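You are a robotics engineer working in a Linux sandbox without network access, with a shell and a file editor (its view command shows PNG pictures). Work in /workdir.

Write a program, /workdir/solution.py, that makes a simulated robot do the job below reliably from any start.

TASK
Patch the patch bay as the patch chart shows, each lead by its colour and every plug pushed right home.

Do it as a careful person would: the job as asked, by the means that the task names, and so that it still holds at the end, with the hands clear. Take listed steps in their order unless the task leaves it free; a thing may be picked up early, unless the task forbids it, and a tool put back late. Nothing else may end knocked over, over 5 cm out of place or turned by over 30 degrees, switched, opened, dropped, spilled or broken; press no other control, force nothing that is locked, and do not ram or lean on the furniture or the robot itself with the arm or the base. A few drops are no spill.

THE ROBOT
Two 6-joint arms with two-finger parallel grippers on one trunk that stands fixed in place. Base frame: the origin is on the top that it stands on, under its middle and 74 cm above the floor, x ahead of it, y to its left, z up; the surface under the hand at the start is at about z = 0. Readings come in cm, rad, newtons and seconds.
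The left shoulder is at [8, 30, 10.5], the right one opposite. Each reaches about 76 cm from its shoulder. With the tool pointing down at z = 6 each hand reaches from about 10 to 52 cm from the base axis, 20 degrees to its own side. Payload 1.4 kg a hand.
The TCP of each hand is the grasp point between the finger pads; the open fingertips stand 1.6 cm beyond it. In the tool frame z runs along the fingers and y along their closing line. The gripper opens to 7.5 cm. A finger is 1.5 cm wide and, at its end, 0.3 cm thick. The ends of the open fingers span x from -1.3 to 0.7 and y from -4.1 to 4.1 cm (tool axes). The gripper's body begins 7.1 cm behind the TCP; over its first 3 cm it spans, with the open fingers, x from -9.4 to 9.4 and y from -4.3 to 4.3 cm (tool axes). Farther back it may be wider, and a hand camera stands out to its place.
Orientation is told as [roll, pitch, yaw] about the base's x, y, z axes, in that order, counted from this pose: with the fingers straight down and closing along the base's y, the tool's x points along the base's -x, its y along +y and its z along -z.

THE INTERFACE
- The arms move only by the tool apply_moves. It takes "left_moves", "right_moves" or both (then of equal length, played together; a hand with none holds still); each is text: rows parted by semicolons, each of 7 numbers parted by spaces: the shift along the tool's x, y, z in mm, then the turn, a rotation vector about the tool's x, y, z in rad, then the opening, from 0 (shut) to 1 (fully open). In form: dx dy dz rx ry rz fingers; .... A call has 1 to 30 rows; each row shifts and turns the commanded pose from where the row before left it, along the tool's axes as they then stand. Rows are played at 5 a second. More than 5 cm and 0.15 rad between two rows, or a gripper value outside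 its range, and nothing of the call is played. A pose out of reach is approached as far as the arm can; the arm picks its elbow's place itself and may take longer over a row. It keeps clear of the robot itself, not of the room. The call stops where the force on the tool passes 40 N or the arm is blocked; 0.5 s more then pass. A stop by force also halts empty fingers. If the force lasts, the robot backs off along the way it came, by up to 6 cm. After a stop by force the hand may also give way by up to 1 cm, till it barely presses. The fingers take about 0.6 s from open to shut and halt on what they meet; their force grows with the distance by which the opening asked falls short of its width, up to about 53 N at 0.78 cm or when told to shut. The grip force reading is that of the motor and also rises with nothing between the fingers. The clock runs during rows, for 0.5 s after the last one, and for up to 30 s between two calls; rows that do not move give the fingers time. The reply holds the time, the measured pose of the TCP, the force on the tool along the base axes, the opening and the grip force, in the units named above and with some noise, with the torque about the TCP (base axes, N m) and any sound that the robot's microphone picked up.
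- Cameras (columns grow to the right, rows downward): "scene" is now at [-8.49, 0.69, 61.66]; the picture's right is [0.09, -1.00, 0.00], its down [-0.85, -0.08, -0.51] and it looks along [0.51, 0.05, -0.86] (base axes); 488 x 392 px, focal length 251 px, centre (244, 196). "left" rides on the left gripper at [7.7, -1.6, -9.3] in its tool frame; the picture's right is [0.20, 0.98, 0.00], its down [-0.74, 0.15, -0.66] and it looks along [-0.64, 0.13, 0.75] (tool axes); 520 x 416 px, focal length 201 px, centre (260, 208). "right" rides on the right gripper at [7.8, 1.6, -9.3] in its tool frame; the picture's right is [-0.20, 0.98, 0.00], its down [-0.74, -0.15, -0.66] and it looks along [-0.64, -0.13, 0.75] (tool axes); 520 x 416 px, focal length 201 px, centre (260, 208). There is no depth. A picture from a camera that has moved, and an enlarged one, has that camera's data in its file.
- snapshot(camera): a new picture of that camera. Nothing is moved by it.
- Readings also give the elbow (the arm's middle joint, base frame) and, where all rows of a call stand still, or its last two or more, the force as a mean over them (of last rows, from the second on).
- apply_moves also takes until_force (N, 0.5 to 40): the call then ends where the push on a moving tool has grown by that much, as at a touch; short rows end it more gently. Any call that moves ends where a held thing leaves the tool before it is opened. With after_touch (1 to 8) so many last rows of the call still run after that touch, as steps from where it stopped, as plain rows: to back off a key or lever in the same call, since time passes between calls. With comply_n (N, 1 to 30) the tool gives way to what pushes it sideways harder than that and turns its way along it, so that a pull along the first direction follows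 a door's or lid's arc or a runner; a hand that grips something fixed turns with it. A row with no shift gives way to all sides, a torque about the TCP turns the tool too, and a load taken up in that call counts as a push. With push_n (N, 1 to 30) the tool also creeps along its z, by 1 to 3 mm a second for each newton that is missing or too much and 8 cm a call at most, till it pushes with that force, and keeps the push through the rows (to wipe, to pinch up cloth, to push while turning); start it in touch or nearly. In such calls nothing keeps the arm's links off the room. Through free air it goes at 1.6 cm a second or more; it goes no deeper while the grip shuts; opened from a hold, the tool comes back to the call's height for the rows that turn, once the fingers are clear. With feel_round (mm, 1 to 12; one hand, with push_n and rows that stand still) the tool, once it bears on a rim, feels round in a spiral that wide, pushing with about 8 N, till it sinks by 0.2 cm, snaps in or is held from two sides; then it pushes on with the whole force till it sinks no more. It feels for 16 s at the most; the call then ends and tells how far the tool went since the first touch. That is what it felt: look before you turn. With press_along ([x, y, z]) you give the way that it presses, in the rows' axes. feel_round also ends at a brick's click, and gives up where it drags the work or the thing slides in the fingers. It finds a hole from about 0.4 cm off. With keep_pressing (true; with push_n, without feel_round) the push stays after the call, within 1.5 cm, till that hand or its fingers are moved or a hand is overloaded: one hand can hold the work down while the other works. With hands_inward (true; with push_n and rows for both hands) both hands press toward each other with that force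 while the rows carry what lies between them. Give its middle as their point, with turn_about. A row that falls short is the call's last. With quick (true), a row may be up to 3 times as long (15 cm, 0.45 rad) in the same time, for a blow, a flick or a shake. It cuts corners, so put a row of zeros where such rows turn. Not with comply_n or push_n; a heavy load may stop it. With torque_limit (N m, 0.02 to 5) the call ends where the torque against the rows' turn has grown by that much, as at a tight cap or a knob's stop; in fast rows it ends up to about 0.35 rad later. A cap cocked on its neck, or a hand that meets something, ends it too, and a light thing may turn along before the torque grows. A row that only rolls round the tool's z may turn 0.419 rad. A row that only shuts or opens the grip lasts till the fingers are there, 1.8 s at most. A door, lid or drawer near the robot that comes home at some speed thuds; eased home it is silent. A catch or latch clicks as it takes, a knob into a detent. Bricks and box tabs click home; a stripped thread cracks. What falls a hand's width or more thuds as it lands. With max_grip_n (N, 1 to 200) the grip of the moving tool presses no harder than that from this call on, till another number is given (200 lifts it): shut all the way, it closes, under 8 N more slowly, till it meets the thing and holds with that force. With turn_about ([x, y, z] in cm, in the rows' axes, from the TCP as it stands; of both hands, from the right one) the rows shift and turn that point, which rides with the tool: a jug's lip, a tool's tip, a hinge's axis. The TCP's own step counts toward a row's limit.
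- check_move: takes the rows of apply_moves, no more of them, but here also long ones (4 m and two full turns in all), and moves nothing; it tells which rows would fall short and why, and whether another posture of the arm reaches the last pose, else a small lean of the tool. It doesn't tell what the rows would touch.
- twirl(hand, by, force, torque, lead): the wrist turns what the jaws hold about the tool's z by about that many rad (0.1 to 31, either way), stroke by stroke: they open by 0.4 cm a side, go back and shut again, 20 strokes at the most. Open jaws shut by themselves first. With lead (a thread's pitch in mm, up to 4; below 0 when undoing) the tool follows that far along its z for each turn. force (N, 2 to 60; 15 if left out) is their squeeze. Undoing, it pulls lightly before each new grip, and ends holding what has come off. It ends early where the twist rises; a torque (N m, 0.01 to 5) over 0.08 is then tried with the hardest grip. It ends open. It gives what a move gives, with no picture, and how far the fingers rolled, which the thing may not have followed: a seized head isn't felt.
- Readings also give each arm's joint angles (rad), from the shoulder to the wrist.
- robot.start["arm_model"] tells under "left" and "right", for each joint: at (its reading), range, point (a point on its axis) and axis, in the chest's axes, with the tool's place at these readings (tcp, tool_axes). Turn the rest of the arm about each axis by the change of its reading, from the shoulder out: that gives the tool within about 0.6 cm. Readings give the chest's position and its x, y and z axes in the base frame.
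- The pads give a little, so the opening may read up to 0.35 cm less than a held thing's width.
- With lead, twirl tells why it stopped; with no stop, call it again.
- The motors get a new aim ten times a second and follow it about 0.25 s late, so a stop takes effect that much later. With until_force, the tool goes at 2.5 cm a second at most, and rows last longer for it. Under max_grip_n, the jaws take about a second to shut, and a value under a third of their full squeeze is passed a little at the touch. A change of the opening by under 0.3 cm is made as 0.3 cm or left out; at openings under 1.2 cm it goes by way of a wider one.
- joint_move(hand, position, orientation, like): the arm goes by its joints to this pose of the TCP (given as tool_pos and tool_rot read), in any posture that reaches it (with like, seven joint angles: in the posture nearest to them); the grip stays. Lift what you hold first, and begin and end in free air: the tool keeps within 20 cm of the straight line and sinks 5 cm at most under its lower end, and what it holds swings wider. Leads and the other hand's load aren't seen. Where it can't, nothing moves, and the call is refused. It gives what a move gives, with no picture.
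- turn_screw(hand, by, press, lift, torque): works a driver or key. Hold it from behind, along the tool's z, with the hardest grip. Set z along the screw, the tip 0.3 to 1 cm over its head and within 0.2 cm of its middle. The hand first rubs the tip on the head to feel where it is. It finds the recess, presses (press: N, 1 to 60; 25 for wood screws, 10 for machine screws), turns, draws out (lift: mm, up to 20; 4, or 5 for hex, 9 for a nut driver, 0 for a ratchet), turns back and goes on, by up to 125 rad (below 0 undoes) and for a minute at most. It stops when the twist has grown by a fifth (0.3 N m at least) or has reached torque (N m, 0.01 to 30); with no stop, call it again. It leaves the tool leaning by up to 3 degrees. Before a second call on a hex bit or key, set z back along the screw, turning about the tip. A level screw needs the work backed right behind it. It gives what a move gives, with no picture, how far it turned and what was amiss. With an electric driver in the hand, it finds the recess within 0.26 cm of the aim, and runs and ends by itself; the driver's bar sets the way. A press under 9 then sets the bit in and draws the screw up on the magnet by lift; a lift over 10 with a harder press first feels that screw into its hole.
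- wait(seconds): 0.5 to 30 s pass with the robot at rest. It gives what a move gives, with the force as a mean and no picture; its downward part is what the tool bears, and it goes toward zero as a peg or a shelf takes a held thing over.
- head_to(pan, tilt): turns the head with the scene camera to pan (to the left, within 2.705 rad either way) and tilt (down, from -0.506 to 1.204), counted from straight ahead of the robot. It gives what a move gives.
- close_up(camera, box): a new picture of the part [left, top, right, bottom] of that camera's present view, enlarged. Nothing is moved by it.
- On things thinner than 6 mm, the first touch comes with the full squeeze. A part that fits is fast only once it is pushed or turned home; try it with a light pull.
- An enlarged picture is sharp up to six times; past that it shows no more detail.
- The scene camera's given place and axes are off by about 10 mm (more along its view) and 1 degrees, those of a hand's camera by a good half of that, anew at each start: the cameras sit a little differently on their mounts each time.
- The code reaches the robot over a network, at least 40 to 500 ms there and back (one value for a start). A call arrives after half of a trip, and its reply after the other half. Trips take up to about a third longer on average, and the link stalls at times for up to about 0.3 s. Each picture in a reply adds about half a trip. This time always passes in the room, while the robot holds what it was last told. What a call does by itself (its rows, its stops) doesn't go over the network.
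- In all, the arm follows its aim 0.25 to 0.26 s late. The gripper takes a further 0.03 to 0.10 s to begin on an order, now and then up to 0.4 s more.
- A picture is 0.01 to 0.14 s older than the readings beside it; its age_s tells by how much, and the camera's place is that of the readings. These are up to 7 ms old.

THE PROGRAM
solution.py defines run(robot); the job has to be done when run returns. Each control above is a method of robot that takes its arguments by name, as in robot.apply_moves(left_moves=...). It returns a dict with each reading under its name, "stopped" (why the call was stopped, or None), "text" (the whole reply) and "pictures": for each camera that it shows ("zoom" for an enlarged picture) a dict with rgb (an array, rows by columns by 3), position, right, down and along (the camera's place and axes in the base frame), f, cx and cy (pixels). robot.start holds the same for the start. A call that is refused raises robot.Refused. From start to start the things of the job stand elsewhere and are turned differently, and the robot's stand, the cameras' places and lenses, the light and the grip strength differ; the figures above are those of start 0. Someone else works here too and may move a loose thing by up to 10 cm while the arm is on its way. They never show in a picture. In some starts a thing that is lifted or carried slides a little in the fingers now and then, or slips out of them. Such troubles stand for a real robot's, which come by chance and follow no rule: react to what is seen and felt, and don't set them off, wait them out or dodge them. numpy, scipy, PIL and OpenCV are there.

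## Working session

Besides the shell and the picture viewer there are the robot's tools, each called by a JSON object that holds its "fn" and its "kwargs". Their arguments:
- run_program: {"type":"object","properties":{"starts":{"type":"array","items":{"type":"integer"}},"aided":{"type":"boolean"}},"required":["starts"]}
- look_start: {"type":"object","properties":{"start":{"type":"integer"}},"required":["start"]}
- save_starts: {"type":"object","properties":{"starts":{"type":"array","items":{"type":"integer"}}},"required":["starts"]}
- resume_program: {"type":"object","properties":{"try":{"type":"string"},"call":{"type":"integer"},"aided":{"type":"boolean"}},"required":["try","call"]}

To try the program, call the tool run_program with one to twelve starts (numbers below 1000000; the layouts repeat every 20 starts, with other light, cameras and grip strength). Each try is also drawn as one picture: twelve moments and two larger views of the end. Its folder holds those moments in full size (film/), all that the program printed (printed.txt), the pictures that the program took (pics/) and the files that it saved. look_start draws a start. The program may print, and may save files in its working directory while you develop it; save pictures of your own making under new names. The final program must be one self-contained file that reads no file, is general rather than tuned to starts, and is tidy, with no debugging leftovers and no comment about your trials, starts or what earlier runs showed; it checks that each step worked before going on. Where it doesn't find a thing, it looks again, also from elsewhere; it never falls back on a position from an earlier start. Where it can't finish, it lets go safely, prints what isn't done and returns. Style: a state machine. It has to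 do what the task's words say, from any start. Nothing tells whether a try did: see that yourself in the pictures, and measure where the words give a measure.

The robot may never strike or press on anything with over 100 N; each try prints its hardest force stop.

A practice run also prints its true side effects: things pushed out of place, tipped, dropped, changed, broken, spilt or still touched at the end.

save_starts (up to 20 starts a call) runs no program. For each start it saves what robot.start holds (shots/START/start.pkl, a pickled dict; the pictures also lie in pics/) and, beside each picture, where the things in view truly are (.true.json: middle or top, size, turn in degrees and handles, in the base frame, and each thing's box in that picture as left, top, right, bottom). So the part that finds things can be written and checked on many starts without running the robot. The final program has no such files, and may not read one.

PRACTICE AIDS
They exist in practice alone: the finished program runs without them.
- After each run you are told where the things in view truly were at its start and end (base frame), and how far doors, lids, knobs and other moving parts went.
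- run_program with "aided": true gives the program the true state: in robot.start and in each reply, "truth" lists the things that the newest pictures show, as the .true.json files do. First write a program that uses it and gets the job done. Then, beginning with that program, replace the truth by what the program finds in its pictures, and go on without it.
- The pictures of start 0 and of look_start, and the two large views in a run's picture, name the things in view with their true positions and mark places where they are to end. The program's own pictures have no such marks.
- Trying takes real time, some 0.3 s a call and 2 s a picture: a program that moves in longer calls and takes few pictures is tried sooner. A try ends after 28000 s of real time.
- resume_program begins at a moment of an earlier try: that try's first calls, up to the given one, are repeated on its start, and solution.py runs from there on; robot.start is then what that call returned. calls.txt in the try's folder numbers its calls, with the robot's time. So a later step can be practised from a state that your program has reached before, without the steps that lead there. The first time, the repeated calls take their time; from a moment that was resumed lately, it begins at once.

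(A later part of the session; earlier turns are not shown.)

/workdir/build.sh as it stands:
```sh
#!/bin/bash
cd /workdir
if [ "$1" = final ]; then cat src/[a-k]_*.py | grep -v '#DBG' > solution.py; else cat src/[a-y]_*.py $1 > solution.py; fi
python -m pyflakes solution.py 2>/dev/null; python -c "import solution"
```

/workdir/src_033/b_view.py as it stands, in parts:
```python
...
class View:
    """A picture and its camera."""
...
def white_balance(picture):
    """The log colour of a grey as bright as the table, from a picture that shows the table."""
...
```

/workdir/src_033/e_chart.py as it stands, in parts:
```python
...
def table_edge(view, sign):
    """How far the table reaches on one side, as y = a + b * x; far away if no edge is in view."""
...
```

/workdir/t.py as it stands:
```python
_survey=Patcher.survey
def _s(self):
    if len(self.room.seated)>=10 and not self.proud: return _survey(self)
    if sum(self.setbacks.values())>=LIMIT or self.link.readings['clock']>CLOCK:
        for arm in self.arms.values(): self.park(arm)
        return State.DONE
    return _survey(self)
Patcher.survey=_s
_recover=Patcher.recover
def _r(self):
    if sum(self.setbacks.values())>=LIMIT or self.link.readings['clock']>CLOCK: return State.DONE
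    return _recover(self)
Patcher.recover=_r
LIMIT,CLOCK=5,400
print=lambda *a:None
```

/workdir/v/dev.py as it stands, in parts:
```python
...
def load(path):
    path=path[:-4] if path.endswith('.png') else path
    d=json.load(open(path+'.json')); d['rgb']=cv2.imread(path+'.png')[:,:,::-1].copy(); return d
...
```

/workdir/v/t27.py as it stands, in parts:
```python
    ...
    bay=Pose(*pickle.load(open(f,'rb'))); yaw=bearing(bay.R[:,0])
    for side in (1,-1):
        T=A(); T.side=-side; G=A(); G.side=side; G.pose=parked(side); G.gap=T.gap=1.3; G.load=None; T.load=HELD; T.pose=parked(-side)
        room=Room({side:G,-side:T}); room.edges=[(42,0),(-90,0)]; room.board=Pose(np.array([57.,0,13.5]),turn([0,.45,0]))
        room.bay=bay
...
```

```bash
cd /workdir && python3 - <<'E'
s=open('v/t27.py').read()
s=s.replace("    for side in (1,-1):","    st=pickle.load(open(f'shots/{n}/start.pkl','rb')); pic=st['pictures']['scene']; v=View(pic,white_balance(pic)); E=[table_edge(v,s) for s in (1,-1)]; print(np.round(E,1).tolist())\n    for side in (1,-1):").replace("room.edges=[(42,0),(-90,0)]","room.edges=E")
open('v/t27.py','w').write(s)
E
python3 v/t27.py; grep -n "edges" runs/034*/log.txt runs/035*/log.txt; grep -n "def table_edge" -A22 src/*.py
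```

```text
[[90.0, 0.0], [-90.0, 0.0]]
0 1 bay [38.  0.] 0 meet [20.  9. 12.] 85 draw [ 12. -11.   8.] 15 45 B [17.  1.] 14.8 0.1 2.6
0 -1 bay [38.  0.] 0 meet [20. -9. 12.] -85 draw [12. 11.  8.] -15 45 B [17. -1.] 14.8 0.1 2.4
[[90.0, 0.0], [-90.0, 0.0]]
1 1 bay [39. -4.] -6 meet [20.  9. 12.] 85 draw [ 12. -11.   8.] 15 45 B [17.  1.] 15.6 0.1 2.2
1 -1 bay [39. -4.] -6 meet [20. -9. 12.] -85 draw [12. 11.  8.] -15 45 B [17. -1.] 15.3 0.1 2.9
[[90.0, 0.0], [-90.0, 0.0]]
2 1 bay [35. -1.] 9 meet [18.  6. 12.] 85 draw [ 12. -14.   8.] 15 45 B [16. -1.] 12.1 0.1 2.2
2 -1 bay [35. -1.] 9 meet [20. -9. 12.] -85 draw [12. 11.  8.] -15 45 B [17. -1.] 11.1 0.1 1.1
[[90.0, 0.0], [-90.0, 0.0]]
3 1 bay [38. -0.] 12 meet [20.  9. 12.] 85 draw [ 12. -11.   8.] 15 45 B [17.  1.] 14.2 0.1 2.7
3 -1 bay [38. -0.] 12 meet [20. -9. 12.] -85 draw [12. 11.  8.] -15 45 B [17. -1.] 14.8 0.1 1.8
[[44.3, -0.0], [-69.0, 0.1]]
4 1 bay [36. -5.] -9 meet [22.  9. 12.] 85 draw [ 13. -11.   8.] 15 45 B [19.  1.] 11.3 0.1 1.3
4 -1 bay [36. -5.] -9 meet [20. -9. 12.] -85 draw [13.  8.  8.] -15 45 B [18. -4.] 10.8 0.1 2.8
[[42.1, 0.0], [-64.7, 0.0]]
5 1 bay [31. -1.] -3 meet [24.  9. 12.] 85 draw [ 12. -14.   8.] 15 45 B [18. -2.] 6.5 0.2 0.2
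5 -1 bay [31. -1.] -3 meet [20. -9. 12.] -85 draw [18. 20.  8.] -90 45 B [19.  7.] 6.0 0.1 1.3
[[55.6, 0.0], [-90.0, 0.0]]
6 1 bay [25. 10.] 15 meet [14. -6. 12.] 85 draw [ 26. -24.   8.] 90 45 B [ 19. -13.] 9.1 0.1 1.8
6 -1 bay [25. 10.] 15 meet [20. -9. 12.] -85 draw [12. 11.  8.] -15 45 B [17. -1.] 4.4 0.1 0.3
[[90.0, 0.0], [-35.5, -0.1]]
7 1 bay [39.  0.] -15 meet [24. 12. 12.] 97 draw [22. -2.  8.] 15 30 B [24. 11.] 10.3 0.2 3.4
7 -1 bay [39.  0.] -15 meet [24.  15.  13.5] -73 draw [22. 27.  8.] -60 45 B [24. 15.] 11.2 0.8 0.8
[[90.0, 0.0], [-90.0, 0.0]]
8 1 bay [37.  1.] 9 meet [20.  9. 12.] 85 draw [ 12. -11.   8.] 15 45 B [17.  1.] 13.4 0.1 2.5
8 -1 bay [37.  1.] 9 meet [20. -9. 12.] -85 draw [12. 11.  8.] -15 45 B [17. -1.] 13.8 0.1 1.7
[[90.0, 0.0], [-90.0, 0.0]]
9 1 bay [29.  7.] 12 meet [14.  0. 12.] 85 draw [ 20. -21.   8.] 90 45 B [16. -9.] 9.5 0.1 2.5
9 -1 bay [29.  7.] 12 meet [20. -9. 12.] -85 draw [12. 11.  8.] -15 45 B [17. -1.] 7.5 0.1 0.2
[[90.0, 0.0], [-90.0, 0.0]]
10 1 bay [30.  1.] -6 meet [18.  6. 12.] 85 draw [ 12. -14.   8.] 15 45 B [16. -1.] 7.7 0.1 0.5
10 -1 bay [30.  1.] -6 meet [14.  0. 12.] -85 draw [20. 21.  8.] -90 45 B [16.  9.] 8.1 0.1 1.4
[[90.0, 0.0], [-38.2, 0.0]]
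11 1 bay [30.  0.] -18 meet [22.   9.  13.5] 97 draw [19. -0.  8.] 45 30 B [22.  9.] 3.8 0.3 3.5
11 -1 bay [30.  0.] -18 meet [22. 15. 17.] -58 draw [27. 27.  8.] -90 45 B [22. 15.] 5.7 1.3 0.9
[[90.0, 0.0], [-90.0, 0.0]]
12 1 bay [33.  3.] 6 meet [18.  6. 12.] 85 draw [ 12. -14.   8.] 15 45 B [16. -1.] 11.2 0.1 1.9
12 -1 bay [33.  3.] 6 meet [20. -9. 12.] -85 draw [12. 11.  8.] -15 45 B [17. -1.] 10.1 0.1 0.9
[[90.0, 0.0], [-90.0, 0.0]]
13 1 bay [31. -0.] -3 meet [18.  6. 12.] 85 draw [ 12. -14.   8.] 15 45 B [16. -1.] 8.3 0.1 0.8
13 -1 bay [31. -0.] -3 meet [14.  0. 12.] -85 draw [20. 21.  8.] -90 45 B [16.  9.] 8.2 0.1 1.5
[[90.0, 0.0], [-90.0, 0.0]]
14 1 bay [33. -1.] 15 meet [16.  0. 12.] 85 draw [ 20. -21.   8.] 90 45 B [17. -9.] 10.4 0.1 2.1
14 -1 bay [33. -1.] 15 meet [20. -9. 12.] -85 draw [12. 11.  8.] -15 45 B [17. -1.] 9.1 0.1 0.5
[[40.8, 0.0], [-90.0, 0.0]]
15 1 bay [29. -6.] -6 meet [26.  9. 12.] 85 draw [ 12. -14.   8.] 15 45 B [19. -3.] 3.6 0.2 0.5
15 -1 bay [29. -6.] -6 meet [ 24. -12.  12.] -97 draw [27. 27.  8.] -45 45 B [26. 14.] 6.0 0.9 1.0
[[90.0, 0.0], [-90.0, 0.0]]
16 1 bay [31. -3.] 0 meet [18.  6. 12.] 85 draw [ 12. -14.   8.] 15 45 B [16. -1.] 8.9 0.1 0.9
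16 -1 bay [31. -3.] 0 meet [18. -6. 12.] -85 draw [12. 14.  8.] -15 45 B [16.  1.] 8.9 0.1 1.0
[[90.0, 0.0], [-90.0, 0.0]]
17 1 bay [29.  2.] 6 meet [14.  0. 12.] 85 draw [ 20. -21.   8.] 90 45 B [16. -9.] 6.6 0.1 1.5
17 -1 bay [29.  2.] 6 meet [14.  0. 12.] -85 draw [18. 20.  8.] -90 45 B [15.  7.] 5.8 0.1 1.0
[[90.0, 0.0], [-90.0, 0.0]]
18 1 bay [34.  2.] 15 meet [18.  6. 12.] 85 draw [ 12. -14.   8.] 15 45 B [16. -1.] 11.4 0.1 2.2
18 -1 bay [34.  2.] 15 meet [20. -9. 12.] -85 draw [12. 11.  8.] -15 45 B [17. -1.] 10.4 0.1 0.7
[[90.0, 0.0], [-90.0, 0.0]]
19 1 bay [36. -1.] 12 meet [18.  6. 12.] 85 draw [ 12. -14.   8.] 15 45 B [16. -1.] 13.3 0.1 2.7
19 -1 bay [36. -1.] 12 meet [20. -9. 12.] -85 draw [12. 11.  8.] -15 45 B [17. -1.] 12.3 0.1 1.3
runs/034_start41/log.txt:13:edges ((42.75 -0.00) (-65.93 0.02)) board [57.22 -8.23 13.5 ] [ 0.9   0.02 -0.43]
runs/034_start44/log.txt:13:edges ((43.75 -0.00) (-90.00 0.00)) board [56.84  2.3  13.5 ] [ 0.9  -0.01 -0.43]
runs/034_start49/log.txt:13:edges ((53.18 -0.02) (-56.00 -0.00)) board [58.56 -3.35 13.5 ] [ 0.9   0.08 -0.43]
runs/034_start54/log.txt:13:edges ((47.75 -0.00) (-60.50 -0.00)) board [58.14 -0.96 13.5 ] [ 0.9   0.06 -0.43]
runs/035_start42/log.txt:13:edges ((47.75 -0.00) (-90.00 0.00)) board [57.9   2.55 13.5 ] [ 0.9  -0.04 -0.43]
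runs/035_start44/log.txt:13:edges ((43.07 0.02) (-63.82 -0.02)) board [56.83  2.31 13.5 ] [ 0.9  -0.01 -0.43]
runs/035_start45/log.txt:18:edges ((42.18 -0.02) (-68.54 0.06)) board [54.75 -7.01 13.5 ] [ 0.9  -0.09 -0.43]
runs/035_start49/log.txt:13:edges ((53.18 -0.02) (-57.11 0.04)) board [58.57 -3.3  13.5 ] [ 0.9   0.08 -0.43]
src/e_chart.py:69:def table_edge(view, sign):
src/e_chart.py-70-    """How far the table reaches on one side, as y = a + b * x; far away if no edge is in view."""
src/e_chart.py-71-    x = np.arange(16.0, 52.0)
src/e_chart.py-72-    best, edge = 0.1, (90.0 * sign, 0.0)
src/e_chart.py-73-    for slope in np.arange(-0.2, 0.21, 0.02):
src/e_chart.py-74-        starts = sign * np.arange(34, 70, 0.25) - 34 * slope
src/e_chart.py-75-        line = np.dstack(np.broadcast_arrays(x, starts[:, None] + slope * x, 0))
src/e_chart.py-76-        inner, outer = (sample(view.grey, view.project(line + [0, sign * d, 0])) for d in (-0.7, 0.7))
src/e_chart.py-77-        drop = np.percentile(inner - outer, 35, axis=1)
src/e_chart.py-78-        if drop.max() > best:
src/e_chart.py-79-            best, edge = drop.max(), (starts[drop.argmax()], slope)
src/e_chart.py-80-    return edge
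src/e_chart.py-81-
src/e_chart.py-82-
src/e_chart.py-83-def finger_tips(view, other, down):
src/e_chart.py-84-    """The pixels of both fingertips' ends, from left to right; `other` shows the fingers elsewhere."""
src/e_chart.py-85-    darker = cv2.GaussianBlur(other.grey - view.grey, (0, 0), 1.0)
src/e_chart.py-86-    level = max(np.percentile(darker, 96), 0.4)
src/e_chart.py-87-    count, labels, stats, _ = cv2.connectedComponentsWithStats((darker > 0.45 * level).astype(np.uint8))
src/e_chart.py-88-    tips = []
src/e_chart.py-89-    for label in 1 + np.argsort(-stats[1:, cv2.CC_STAT_AREA])[:2]:
src/e_chart.py-90-        pixels = np.argwhere(labels == label)[:, ::-1]
src/e_chart.py-91-        depth = pixels @ down
```

```bash
cd /workdir && sed -i 's/^LIMIT,CLOCK=.*/LIMIT,CLOCK=8,1500/' t.py && ./build.sh t.py
```

```text
(no output)
```

{"fn": "run_program", "kwargs": {"starts": [61,52,55,69]}}

```text
start 61: the program ran to its end; ended at 1144 s after 769 calls; force stops 1, the hardest at 40 N; side effects: pb green b is still touched; pb green lead is still touched; picture: runs/036_start61/film.png
truly, at the start (base frame, cm): red lead middle [49.3, 16.9, 0.3]; red plug middle [38.4, 20.9, 0.7], turned -99.0 degrees; red plug middle [37.7, 16.5, 0.7], turned -99.0 degrees; blue lead middle [35.7, 20.7, 0.3]; blue plug middle [24.4, 23.4, 0.7], turned -92.0 degrees; blue plug middle [24.3, 19.0, 0.7], turned -92.0 degrees; yellow lead middle [44.9, -23.4, 0.3]; yellow plug middle [34.0, -21.5, 0.7], turned -69.0 degrees; yellow plug middle [35.5, -25.6, 0.7], turned -69.0 degrees; green lead middle [39.1, -36.0, 0.3]; green plug middle [28.8, -30.7, 0.7], turned -106.0 degrees; green plug middle [27.6, -34.9, 0.7], turned -106.0 degrees; white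 lead middle [51.6, 33.1, 0.3]; white plug middle [40.1, 34.3, 0.7], turned -85.0 degrees; white plug middle [40.5, 29.9, 0.7], turned -85.0 degrees; tailpiece middle [43.1, -44.0, 0.7], turned -90.0 degrees
truly, at the end (base frame, cm): red lead middle [41.1, 2.2, 8.7]; red plug middle [35.3, -0.9, 6.4], turned 97.0 degrees; red plug middle [41.2, 6.4, 6.4], turned 179.0 degrees; blue lead middle [38.5, 3.7, 9.7]; blue plug middle [40.7, 2.5, 6.4], turned 105.0 degrees; blue plug middle [36.2, 7.0, 6.4], turned -81.0 degrees; yellow lead middle [40.0, -8.4, 9.9]; yellow plug middle [40.2, -1.5, 6.4], turned -109.0 degrees; yellow plug middle [34.3, -8.8, 6.4], turned 38.0 degrees; green lead middle [23.8, 19.9, 5.5]; green plug middle [19.6, 9.9, 0.7], turned -10.0 degrees; green plug middle [22.3, 12.3, 6.1], turned -1.0 degrees; patch bay middle [37.6, -3.2, 3.0], turned -97.0 degrees; guitar bridge middle [30.5, -44.0, 0.7], turned -90.0 degrees; pickup ring middle [30.5, -50.3, 0.5], turned -90.0 degrees; tailpiece middle [43.1, -44.0, 0.7], turned -90.0 degrees

start 52: the program ran to its end; ended at 699 s after 453 calls; force stops 0; side effects: pb blue b is still touched; pb blue lead is still touched; picture: runs/036_start52/film.png
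truly, at the start (base frame, cm): red lead middle [43.8, 22.4, 0.3]; red plug middle [32.8, 25.1, 0.7], turned -93.0 degrees; red plug middle [32.6, 20.7, 0.7], turned -93.0 degrees; blue lead middle [27.3, 34.7, 0.4]; blue plug middle [16.6, 29.8, 0.7], turned -53.0 degrees; blue plug middle [19.4, 26.3, 0.7], turned -55.0 degrees; yellow lead middle [44.0, -18.7, 0.3]; yellow plug middle [32.6, -17.2, 0.7], turned -70.0 degrees; yellow plug middle [34.1, -21.3, 0.7], turned -70.0 degrees; green lead middle [31.8, -26.2, 0.3]; green plug middle [20.6, -23.1, 0.7], turned -94.0 degrees; green plug middle [20.3, -27.5, 0.7], turned -94.0 degrees; white lead middle [29.6, 34.7, 0.6]; tailpiece middle [43.1, -39.0, 0.7], turned -90.0 degrees; guitar bridge middle [30.5, -39.0, 0.7], turned -90.0 degrees; pickup ring middle [42.7, -45.3, 0.5], turned -90.0 degrees
truly, at the end (base frame, cm): red lead middle [43.9, 22.5, 0.3]; red plug middle [32.8, 25.1, 0.7], turned -93.0 degrees; blue lead middle [22.7, 2.9, 15.5]; blue plug middle [19.7, 5.4, 7.2], turned 53.0 degrees; blue plug middle [19.5, 4.1, 15.1], turned 81.0 degrees; yellow lead middle [39.0, 1.3, 12.7]; yellow plug middle [36.5, 4.6, 6.4], turned 76.0 degrees; green lead middle [16.7, 7.9, 1.0]; green plug middle [10.2, 17.6, 0.7], turned -131.0 degrees; green plug middle [16.9, 6.4, 0.7], turned -106.0 degrees; white lead middle [32.4, -3.5, 11.1]; white plug middle [31.9, 0.2, 6.4], turned -104.0 degrees; patch bay middle [34.3, 2.4, 3.0], turned -85.0 degrees; patch chart middle [59.9, 1.6, 13.3], turned -90.0 degrees

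start 55: the program ran to its end; ended at 874 s after 529 calls; force stops 0; side effects: pb case was pushed out of place; pb yellow a is still touched; pb yellow lead is still touched; picture: runs/036_start55/film.png
truly, at the start (base frame, cm): red lead middle [38.1, 19.7, 0.3]; red plug middle [26.8, 16.9, 0.7], turned -63.0 degrees; red plug middle [28.8, 13.0, 0.7], turned -63.0 degrees; blue lead middle [50.7, 24.5, 0.3]; blue plug middle [40.7, 30.0, 0.7], turned -109.0 degrees; blue plug middle [38.9, 25.7, 0.7], turned -108.0 degrees; yellow lead middle [49.5, -23.9, 0.3]; yellow plug middle [37.7, -22.8, 0.7], turned -74.0 degrees; yellow plug middle [38.9, -27.0, 0.7], turned -74.0 degrees; green lead middle [33.9, -27.8, 0.3]; green plug middle [22.9, -26.7, 0.7], turned -54.0 degrees; green plug middle [25.5, -30.3, 0.7], turned -54.0 degrees; white lead middle [33.2, 30.9, 0.3]; white plug middle [21.8, 30.3, 0.7], turned -76.0 degrees; white plug middle [22.5, 25.9, 0.7], turned -76.0 degrees; tailpiece middle [43.1, -44.0, 0.7], turned -90.0 degrees
truly, at the end (base frame, cm): red lead middle [16.6, -21.1, 9.1]; red plug middle [20.3, -23.5, 6.4], turned 147.0 degrees; red plug middle [16.9, -14.6, 6.4], turned 170.0 degrees; blue lead middle [50.7, 24.5, 0.3]; blue plug middle [40.7, 30.0, 0.7], turned -109.0 degrees; blue plug middle [38.9, 25.7, 0.7], turned -108.0 degrees; yellow lead middle [23.4, -23.7, 9.9]; yellow plug middle [23.3, -19.4, 7.7], turned 97.0 degrees; yellow plug middle [26.7, -28.3, 6.4], turned 160.0 degrees; green lead middle [23.4, -26.5, 9.2]; green plug middle [17.1, -21.0, 6.4], turned 66.0 degrees; green plug middle [29.6, -24.3, 6.4], turned 74.0 degrees; white lead middle [33.2, 30.9, 0.3]; white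 plug middle [21.8, 30.3, 0.7], turned -76.0 degrees; white plug middle [22.5, 25.9, 0.7], turned -76.0 degrees; patch bay middle [23.4, -22.6, 3.0], turned -37.0 degrees

start 69: the program ran to its end; ended at 791 s after 496 calls; force stops 0; side effects: pb red a is still touched; pb red lead is still touched; picture: runs/036_start69/film.png
truly, at the start (base frame, cm): red lead middle [34.7, 25.9, 0.3]; red plug middle [23.6, 29.3, 0.7], turned -96.0 degrees; red plug middle [23.1, 24.9, 0.7], turned -96.0 degrees; blue lead middle [44.9, 32.6, 0.3]; blue plug middle [34.7, 38.1, 0.7], turned -107.0 degrees; blue plug middle [33.4, 33.9, 0.7], turned -107.0 degrees; yellow lead middle [33.5, -14.5, 0.3]; yellow plug middle [22.3, -11.2, 0.7], turned -96.0 degrees; yellow plug middle [21.9, -15.6, 0.7], turned -96.0 degrees; green lead middle [47.1, -22.3, 0.3]; green plug middle [35.7, -21.2, 0.7], turned -68.0 degrees; green plug middle [37.3, -25.3, 0.7], turned -68.0 degrees; white lead middle [40.2, 46.4, 0.3]; white plug middle [28.8, 48.9, 0.7], turned -91.0 degrees; white plug middle [28.7, 44.5, 0.7], turned -91.0 degrees; tailpiece middle [43.1, -34.0, 0.7], turned -90.0 degrees
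truly, at the end (base frame, cm): red lead middle [16.6, 7.0, 3.8]; red plug middle [10.6, 11.4, 5.6], turned -160.0 degrees; red plug middle [25.5, -6.4, 0.7], turned 15.0 degrees; blue lead middle [31.7, 19.0, 11.1]; blue plug middle [31.3, 13.5, 6.4], turned 157.0 degrees; blue plug middle [25.6, 16.4, 6.4], turned -120.0 degrees; yellow lead middle [34.0, 4.5, 9.4]; yellow plug middle [28.9, 0.7, 6.4], turned 9.0 degrees; yellow plug middle [32.1, 9.6, 6.4], turned 72.0 degrees; green lead middle [30.6, 8.2, 9.4]; green plug middle [33.8, 1.7, 6.4], turned 32.0 degrees; green plug middle [26.4, 12.5, 6.4], turned 76.0 degrees; white lead middle [40.2, 46.4, 0.3]; white plug middle [28.8, 48.9, 0.7], turned -91.0 degrees; white plug middle [28.7, 44.5, 0.7], turned -91.0 degrees; patch bay middle [30.2, 7.1, 3.0], turned -78.0 degrees
```

```bash
cd /workdir && python3 sm.py 036
```

```text
## 036_start52
 t13 #6 yellow OF TA DR
 t72 #15 yellow AI02#20 EN.... PR 14:2.03 18s:3.10 OK 2.80 OF TA AI14#34 EN... PR 14:2.07 18s:3.02 OK 2.86
 t171 #42 green OF TA DR
 t226 #52 green !!#51 APPROACH the green plug lies where the right hand cannot take it DR
 t241 #54 green !!#53 APPROACH the green plug lies where the right hand cannot take it DR
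 t262 #56 green !!#57 APPROACH the green plug isn't where it was seen DR
 t292 #60 green !!#59 APPROACH the green plug lies where the right hand cannot take it DR
 t309 #62 green !!#61 APPROACH the green plug lies where the right hand cannot take it
 t341 #65 green SH
 t372 #70 white OF TA DR
 t430 #78 white AI05#83 EN... PR 14:1.89 18s:3.03 OK 2.55 OF TA AI13#95 EN... PR 14:1.94 18s:2.24 OK 2.24
 t530 #103 blue FR(1.06) SH
 t574 #109 blue OF TA !!#125 TAKE the right hand doesn't get round the blue plug OF TA !!#140 TAKE the right hand doesn't get round the blue plug
 seated 4
## 036_start55
 t15 #6 green FR(0.29) SH
 t62 #11 green OF TA DR
 t122 #20 green AI11#25 EN... PR 14:2.00 18s:3.03 OK 2.80 OF TA AI04#38 EN... PR 14:2.05 18s:3.02 OK 2.42
 t240 #46 red OF TA DR
 t299 #55 red AI12#64 EN...... PR 14:1.89 18s:3.06 OK 2.59 OF TA AI00#80 EN.... PR 14:1.94 18s:3.07 OK 2.51
 t432 #89 yellow OF TA DR
 t492 #98 yellow AI02#103 EN. !!#111 ENTER the hand's camera doesn't find the panel AI !!#117 AIM there is no room for both hands AI !!#117 AIM there is no room for both hands AI !!#117 AIM there is no room for both hands AI !!#117 AIM there is no room for both hands <recover lay_down there is no free place for the plug>
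 t616 #121 yellow OF TA DR
 t680 #131 yellow AI14#140 EN........ PR !!#148 PRESS a move was cut short: out of reach <recover back_off a move was cut short: out of reach> OF TA AI02#156 EN... PR !!#158 PRESS a move was cut short: out of reach <recover back_off a move was cut short: out of reach> REV REG PR 14s:1.82 OK 1.50 REV REG PR !!#170 PRESS a move was cut short: out of reach
 seated 5
## 036_start61
 t15 #6 yellow FR(0.36) SH
 t60 #11 white !!#17 PICK the right hand hasn't got the white plug: its fingers are 0.0 cm apart
 t121 #21 yellow OF TA DR
 t190 #30 yellow !!#29 APPROACH the yellow plug lies where the right hand cannot take it DR
 t201 #32 yellow AI02#37 EN...... PR 14:2.04 18s:3.01 OK 2.53 OF TA AI14#53 EN... PR 14:2.11 18s:3.04 OK 2.48
 t315 #61 red OF TA DR
 t374 #70 red AI12#75 EN.... PR 14:1.98 18s:3.01 OK 2.57 OF TA AI00#89 EN.... PR 14:2.23 18s:3.11 OK 2.47
 t490 #98 blue OF TA DR
 t544 #106 blue AI01#111 EN... PR 14:1.96 18s:3.07 OK 2.32 OF TA AI10#124 EN...................... !!#148 ENTER a move was cut short: out of reach AI10#152 EN.................................... PR 14:2.59 REG PR 14:2.64 18:2.59 22:2.59 24:2.59 PU !!#199 PULL the blue plug doesn't go home AI !!#202 AIM the blue plug isn't to be seen in the fingers AI !!#205 AIM the blue plug isn't to be seen in the fingers AI !!#208 AIM the blue plug isn't to be seen in the fingers
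 t968 #212 blue OF TA AI10#226 EN......... PR 14:2.74 18s:3.06 OK 2.58
 t1082 #241 green OF TA DR
 t1143 #249 green !!#248 APPROACH the green plug lies where the right hand cannot take it
 seated 6
## 036_start69
 t14 #6 yellow OF TA DR
 t69 #14 yellow AI02#19 EN... PR 14:1.98 18s:3.00 OK 2.85 OF TA AI14#32 EN... PR 14:2.01 18s:3.02 OK 2.76
 t169 #40 green OF TA DR
 t223 #49 green AI11#54 EN.... PR 14:1.95 18s:3.00 OK 2.97 OF TA AI04#67 EN.... PR 14:2.09 18s:2.99 OK 2.78
 t331 #76 blue OF TA DR
 t388 #86 blue !!#87 APPROACH the blue plug isn't where it was seen DR
 t414 #90 blue AI01#97 EN... PR 14:2.19 18s:3.02 OK 2.36 OF TA AI10#110 EN... PR 14:2.15 18s:3.06 OK 2.37
 t530 #118 red SH
 t564 #123 red OF TA DR
 t617 #132 red !!#133 APPROACH the red plug isn't where it was seen DR
 t644 #136 red !!#137 APPROACH the red plug isn't where it was seen DR
 t680 #140 red !!#139 APPROACH the red plug lies where the right hand cannot take it DR
 t691 #142 red !!#141 APPROACH the red plug lies where the right hand cannot take it DR
 t701 #144 red !!#143 APPROACH the red plug lies where the right hand cannot take it
 t724 #147 red OF TA DR
 t780 #156 red !!#155 APPROACH the red plug lies where the right hand cannot take it DR
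 t790 #158 red !!#157 APPROACH the red plug lies where the right hand cannot take it
 seated 6
```

```bash
cd /workdir && for s in 52 69 61 55; do echo "## $s"; grep -E "^(draw|loose|meeting|grasp|hover|SETBACK|===== (DRAW|AIM))" runs/036_start$s/log.txt | awk '/^draw/{print; n=1; next} /^loose/{ if(n){print substr($0,1,230)}; n=0; next} /^(meeting|SETBACK|hover)/{print substr($0,1,150)}' | head -70; done
```

```text
## 52
hover (((-2.20 4.00 -0.00) -158 0.97) ((-0.60 -0.10 -0.00) -158 0.95))
meeting [20. -9. 12.] -85
draw [11.7   8.92  7.83] -16 end [17.16 -2.88  0.7 ]
loose ((r (34.50 24.90 0.70) 180 0.97) (r (34.20 20.60 0.70) 180 0.95) (y (15.80 1.00 0.70) -75 0.90) (g (21.70 -27.60 0.70) 172 0.92) (g (22.00 -23.20 0.70) 172 0.88) (w (21.90 13.30 0.70) 82 0.47))
hover (((-0.50 -0.60 -0.00) -67 0.97))
meeting [24.  12.  13.5] -85
hover (((-0.60 4.20 -0.00) 180 0.98) ((-0.50 -0.30 -0.00) 180 0.94))
meeting [20. -9. 12.] -85
draw [11.56 10.44  7.71] -16 end [16.74 -1.48  0.7 ]
loose ((r (34.50 24.90 0.70) 180 0.97) (r (34.20 20.60 0.70) 180 0.95) (g (4.80 -5.10 0.70) -120 0.94) (w (21.70 15.10 0.70) 75 0.48))
SETBACK APPROACH the green plug lies where the right hand cannot take it
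draw [23.94 19.48  7.87] -16 end [15.95  9.22  0.7 ]
loose ((b (18.10 30.50 0.70) -142 0.92) (g (13.30 8.70 0.70) -142 0.93) (w (19.90 36.50 0.70) 165 0.78) (w (21.30 40.20 0.70) 165 0.77))
SETBACK APPROACH the green plug lies where the right hand cannot take it
draw [11.66 10.58  7.68] -16 end [15.37 -1.88  0.7 ]
loose ((r (34.50 24.90 0.70) 180 0.97) (r (34.20 20.60 0.70) 180 0.95) (w (21.90 15.30 0.70) 75 0.47))
hover ()
SETBACK APPROACH the green plug isn't where it was seen
draw [21.07 15.42  7.95] -89 end [17.    3.07  0.7 ]
loose ((b (18.10 30.50 0.70) -142 0.92) (b (20.80 26.90 0.70) -142 0.84) (g (6.60 18.10 0.70) 158 0.96) (w (19.90 36.50 0.70) 165 0.78) (w (21.60 40.40 0.70) 165 0.78))
SETBACK APPROACH the green plug lies where the right hand cannot take it
draw [29.88 19.54  7.65] -30 end [16.9  18.76  0.7 ]
loose ((b (18.10 30.50 0.70) -142 0.95) (b (20.80 26.90 0.70) -142 0.77) (g (13.60 18.90 0.70) 172 0.95) (w (21.20 40.50 0.70) 165 0.72) (w (19.90 36.50 0.70) 165 0.68))
SETBACK APPROACH the green plug lies where the right hand cannot take it
hover (((0.20 0.60 0.00) -15 0.75) ((-4.70 7.90 0.00) 23 0.48) ((-4.60 1.90 0.00) 165 0.40))
hover (((-0.60 0.20 -0.00) 158 0.80) ((-2.30 -3.80 -0.00) 165 0.70))
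meeting [18.  6. 12.] 85
draw [ 11.87 -10.12   7.96] 32 end [16.49  2.03  0.7 ]
loose ((r (34.50 24.90 0.70) 180 0.97) (r (34.20 20.60 0.70) 180 0.95) (b (17.10 16.60 0.70) 98 0.48) (b (15.40 15.90 0.70) 105 0.41) (g (11.40 17.00 0.70) 142 0.92) (w (19.00 15.20 0.70) 68 0.87) (w (21.90 -15.20 0.70) -67 0.42))
hover (((-0.80 -0.10 -0.00) 75 0.81))
meeting [ 22. -12.  12.] 85
hover (((1.00 -0.60 -0.00) 105 0.66) ((-1.20 0.00 -0.00) 128 0.53))
hover (((0.40 -0.10 -0.00) 142 0.77) ((-7.20 5.20 -0.00) 142 0.73))
meeting [18.  6. 12.] 85
SETBACK TAKE the right hand doesn't get round the blue plug
meeting [20.  6. 12.] 85
SETBACK TAKE the right hand doesn't get round the blue plug
## 69
hover (((-0.40 0.60 -0.00) 172 0.91) ((-0.00 4.90 -0.00) 172 0.91))
meeting [20. -9. 12.] -85
draw [11.57 10.33  7.76] -16 end [16.77 -1.59  0.7 ]
loose ((r (24.80 28.80 0.70) 172 0.93) (r (24.30 24.40 0.70) 172 0.93) (b (34.40 33.30 0.70) 165 0.90) (b (35.60 37.50 0.70) 165 0.88) (y (13.20 0.20 0.70) -98 0.87) (g (37.50 -21.00 0.70) -158 0.88) (g (39.30 -25.10 0.70) -158 0.
hover (((-0.60 2.00 -0.00) -90 0.88))
meeting [20. 12. 12.] -70
hover (((-2.40 4.20 -0.00) -158 0.97) ((-0.90 0.20 -0.00) -158 0.96))
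meeting [20. -9. 12.] -85
draw [11.74 10.39  7.85] -17 end [16.83 -1.57  0.7 ]
loose ((r (24.30 24.40 0.70) 172 0.93) (r (24.70 28.80 0.70) 172 0.92) (b (34.40 33.30 0.70) 165 0.91) (b (35.60 37.50 0.70) 165 0.87) (g (16.50 0.90 0.70) -67 0.90) (w (29.90 48.50 0.70) 0 0.72) (w (29.70 44.10 0.70) 180 0.72))
hover (((-0.90 1.90 -0.00) -60 0.73))
meeting [22. 15. 12.] -70
hover (((-1.60 -4.00 0.00) 158 0.97) ((-0.20 0.10 0.00) 158 0.89))
meeting [16.  0. 12.] 85
draw [ 19.73 -20.73   7.47] 91 end [17.43 -7.94  0.7 ]
loose ((r (24.80 28.80 0.70) 172 0.95) (r (24.30 24.40 0.70) 172 0.92) (w (29.70 44.10 0.70) 180 0.80))
hover ()
SETBACK APPROACH the blue plug isn't where it was seen
draw [ 20.61 -25.58   7.37] 77 end [ 18.3  -12.79   0.7 ]
loose ((r (24.70 28.80 0.70) 172 0.96) (r (24.30 24.40 0.70) 172 0.93) (b (25.80 2.20 6.50) 90 0.95) (w (29.70 44.10 0.70) 180 0.80) (w (31.80 -32.90 0.70) 150 0.45))
hover (((0.40 1.20 0.00) 82 0.98))
meeting [18.  6. 12.] 85
hover (((-0.70 -3.50 -0.00) 172 0.99) ((0.10 0.90 -0.00) 165 0.94))
hover (((-0.50 1.50 0.00) -128 0.90))
meeting [20. -9. 12.] -85
draw [12.    9.83  7.71] -17 end [17.08 -2.13  0.7 ]
loose ((w (29.70 44.10 0.70) 0 0.72) (w (29.90 48.50 0.70) 0 0.71))
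hover ()
SETBACK APPROACH the red plug isn't where it was seen
draw [12.   14.12  7.53] -14 end [15.88  1.71  0.7 ]
loose ((w (29.70 44.10 0.70) 180 0.80) (w (30.00 48.50 0.70) 180 0.72))
hover ()
SETBACK APPROACH the red plug isn't where it was seen
draw [11.97 11.78  7.87] -17 end [15.48 -0.74  0.7 ]
loose ((r (25.50 -4.20 0.70) -75 0.95) (w (29.80 44.20 0.70) 180 0.73) (w (29.90 48.50 0.70) 0 0.72))
SETBACK APPROACH the red plug lies where the right hand cannot take it
draw [11.82 13.82  7.84] -15 end [19.68  3.47  0.7 ]
loose ((r (25.80 -4.20 0.70) -67 0.96) (w (29.70 44.10 0.70) 180 0.80) (w (29.70 48.50 0.70) 0 0.71))
SETBACK APPROACH the red plug lies where the right hand cannot take it
draw [11.73 13.66  7.51] -15 end [19.77  3.44  0.7 ]
loose ((r (25.50 -4.00 0.70) -75 0.96) (w (29.70 44.10 0.70) 180 0.80) (w (29.90 48.50 0.70) 180 0.72))
SETBACK APPROACH the red plug lies where the right hand cannot take it
hover (((5.50 -8.70 -0.00) -60 0.93) ((-0.40 1.00 -0.00) 142 0.81) ((1.10 -0.80 -0.00) 120 0.72))
meeting [20. -6. 12.] -55
draw [12.07 12.93  7.72] -17 end [17.09  0.94  0.7 ]
loose ((r (26.00 -5.60 0.70) -75 0.96) (r (25.70 -4.30 0.70) -67 0.43) (w (29.70 44.10 0.70) 180 0.80) (w (29.90 48.50 0.70) 0 0.71))
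SETBACK APPROACH the red plug lies where the right hand cannot take it
draw [11.8  12.53  7.25] -13 end [19.83  2.3   0.7 ]
loose ((r (25.90 -5.60 0.70) -75 0.96) (w (29.70 44.10 0.70) 180 0.80) (w (29.90 48.50 0.70) 0 0.72))
SETBACK APPROACH the red plug lies where the right hand cannot take it
## 61
hover (((-0.20 4.20 -0.00) -158 0.97) ((1.50 0.10 -0.00) -158 0.91))
hover (((1.40 0.30 0.00) -8 0.51))
SETBACK PICK the right hand hasn't got the white plug: its fingers are 0.0 cm apart
hover (((1.50 1.10 -0.00) -90 0.93))
meeting [20. -9. 12.] -85
draw [22.44 16.56  7.97] -74 end [21.2   3.62  0.7 ]
loose ((r (37.50 16.20 0.70) 172 0.92) (r (38.60 20.50 0.70) 172 0.69) (y (17.60 14.00 0.70) -75 0.77) (g (27.00 -31.40 0.70) 165 0.89) (g (27.20 -35.40 0.70) 158 0.80) (w (40.60 29.80 0.70) -173 0.67) (w (31.20 19.90 0.70) -150 0
SETBACK APPROACH the yellow plug lies where the right hand cannot take it
draw [31.27 25.52  7.55] -16 end [21.33 17.14  0.7 ]
loose ((r (38.40 20.50 0.70) 172 0.91) (r (37.50 16.40 0.70) 172 0.61) (b (24.60 23.20 0.70) 180 0.93) (b (24.30 18.80 0.70) 180 0.89) (y (20.90 13.60 0.70) -135 0.93) (g (27.00 -31.40 0.70) 165 0.88) (g (27.20 -35.40 0.70) 158 0.
hover (((1.10 0.70 0.00) -128 0.95))
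meeting [24.   3.  13.5] -85
hover (((1.40 0.20 -0.00) 172 0.94) ((0.60 -4.10 -0.00) 172 0.94))
meeting [24.  9. 12.] 85
draw [11.76 -8.69  7.76] 17 end [19.16  2.    0.7 ]
loose ((r (15.50 -0.30 0.70) 90 0.99) (b (24.60 23.20 0.70) 180 0.94) (b (24.40 18.80 0.70) 180 0.89) (g (27.00 -31.40 0.70) 165 0.88) (g (27.20 -35.40 0.70) 158 0.80) (w (40.20 34.10 0.70) -173 0.73) (w (40.00 29.70 0.70) -173 0.
hover (((0.80 -0.70 0.00) 82 0.95))
meeting [22. -9. 12.] 85
hover (((1.20 0.10 -0.00) 180 0.88) ((0.90 -4.20 -0.00) 180 0.88))
meeting [24.  9. 12.] 85
draw [11.74 -8.9   7.88] 16 end [19.09  1.83  0.7 ]
loose ((b (11.90 4.30 0.70) 82 0.95) (g (27.00 -31.40 0.70) 165 0.89) (g (27.20 -35.40 0.70) 165 0.79) (w (40.20 34.10 0.70) -173 0.74) (w (40.20 29.70 0.70) -173 0.73))
hover (((1.10 -0.50 -0.00) 82 0.58))
meeting [26.  -3.  13.5] 85
SETBACK ENTER a move was cut short: out of reach
SETBACK PULL the blue plug doesn't go home
SETBACK AIM the blue plug isn't to be seen in the fingers
SETBACK AIM the blue plug isn't to be seen in the fingers
SETBACK AIM the blue plug isn't to be seen in the fingers
hover (((1.70 0.70 -0.00) -105 0.85))
meeting [24.  6. 12.] -85
hover (((1.30 -0.00 -0.00) 165 0.94) ((0.80 3.90 -0.00) 165 0.93))
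meeting [20. -9. 12.] -85
draw [22.38 12.48  7.44] -90 end [20.95 -0.44  0.7 ]
loose ((g (18.70 10.90 0.70) -98 0.90) (w (30.30 14.30 0.70) -165 0.58))
SETBACK APPROACH the green plug lies where the right hand cannot take it
## 55
hover (((3.20 -3.70 -0.00) -142 0.96) ((0.40 -0.30 -0.00) -142 0.91))
hover (((0.50 0.80 -0.00) -150 0.92))
meeting [20. -9. 12.] -85
draw [18.16 18.42  7.87] -89 end [19.03  5.45  0.7 ]
loose ((r (27.90 17.70 0.70) -150 0.93) (r (30.10 14.00 0.70) -150 0.71) (b (39.60 25.70 0.70) 165 0.86) (b (41.40 30.10 0.70) 158 0.83) (y (39.10 -22.00 0.70) -165 0.84) (y (40.10 -25.70 0.70) -165 0.82) (g (17.40 4.60 0.70) -105
hover (((0.40 1.30 -0.00) -105 0.91))
meeting [22. 15. 12.] -70
hover (((0.10 0.50 -0.00) -150 0.96) ((2.10 -3.30 -0.00) -150 0.96))
meeting [24.  9. 12.] 85
draw [ 11.73 -13.2    7.97] 16 end [18.02 -1.82  0.7 ]
loose ((r (28.10 11.80 0.70) 105 0.60) (b (39.60 25.70 0.70) 165 0.85) (b (41.40 30.10 0.70) 158 0.84) (y (39.10 -22.00 0.70) -165 0.84) (y (40.10 -25.70 0.70) -165 0.81) (w (23.50 26.50 0.70) -165 0.74) (w (22.60 30.80 0.70) -165
hover (((-1.80 -2.40 -0.00) 82 0.60))
hover (((-0.30 -1.20 -2.00) 90 0.56))
hover (((0.70 -1.30 0.00) 82 0.80))
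meeting [ 20. -12.  12.] 85
hover (((0.20 -0.60 -0.00) -165 0.92) ((-1.10 2.90 -0.00) -165 0.89))
meeting [20. -9. 12.] -85
draw [18.21 19.54  7.6 ] -88 end [19.02  6.57  0.7 ]
loose ((b (39.60 25.70 0.70) 165 0.85) (b (41.40 30.10 0.70) 158 0.82) (y (31.40 -2.10 6.50) -30 0.72) (w (24.80 1.30 6.50) -38 0.46))
hover (((-0.50 0.60 0.00) -30 0.84))
SETBACK ENTER the hand's camera doesn't find the panel
SETBACK AIM there is no room for both hands
SETBACK AIM there is no room for both hands
SETBACK AIM there is no room for both hands
SETBACK AIM there is no room for both hands
hover (((0.50 1.00 -0.00) -150 0.83))
meeting [24.   9.  13.5] 70
draw [11.76 -8.9   7.77] 16 end [19.1   1.83  0.7 ]
loose ((b (41.40 30.10 0.70) 158 0.84) (b (39.60 25.70 0.70) 165 0.84) (y (14.00 4.30 0.70) 172 0.86) (w (22.60 30.80 0.70) -165 0.75) (w (23.50 26.50 0.70) -165 0.74))
hover (((0.60 1.20 -0.00) 172 0.91))
SETBACK PRESS a move was cut short: out of reach
meeting [ 18. -15.  12.] 43
SETBACK PRESS a move was cut short: out of reach
SETBACK PRESS a move was cut short: out of reach
```

```bash
cd /workdir && cat mt.py; rm -f v/a.png; python3 mt.py v/a.png 3 1 runs/036_start52/m05{0,1}_*.jpg runs/036_start52/m053_*.jpg runs/036_start69/m08{4,5}_*.jpg runs/036_start69/m130_*.jpg runs/036_start61/m028_*.jpg runs/036_start61/m247_*.jpg runs/036_start55/m096_*.jpg
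```

```text
#!/usr/bin/env python3
"""mt.py out cols scale files... : montage"""
import sys, cv2, numpy as np, os
out, cols, sc = sys.argv[1], int(sys.argv[2]), float(sys.argv[3])
ims=[]
for f in sys.argv[4:]:
    im=cv2.imread(f)
    im=cv2.resize(im,None,fx=sc,fy=sc,interpolation=cv2.INTER_AREA if sc<1 else cv2.INTER_CUBIC)
    cv2.putText(im,os.path.basename(f)[:-4],(3,14),0,0.45,(0,255,255),1)
    ims.append(im)
H=max(i.shape[0] for i in ims); W=max(i.shape[1] for i in ims)
rows=(len(ims)+cols-1)//cols
M=np.zeros((rows*H,cols*W,3),np.uint8)
for k,i in enumerate(ims):
    M[(k//cols)*H:(k//cols)*H+i.shape[0],(k%cols)*W:(k%cols)*W+i.shape[1]]=i
cv2.imwrite(out,M)
```

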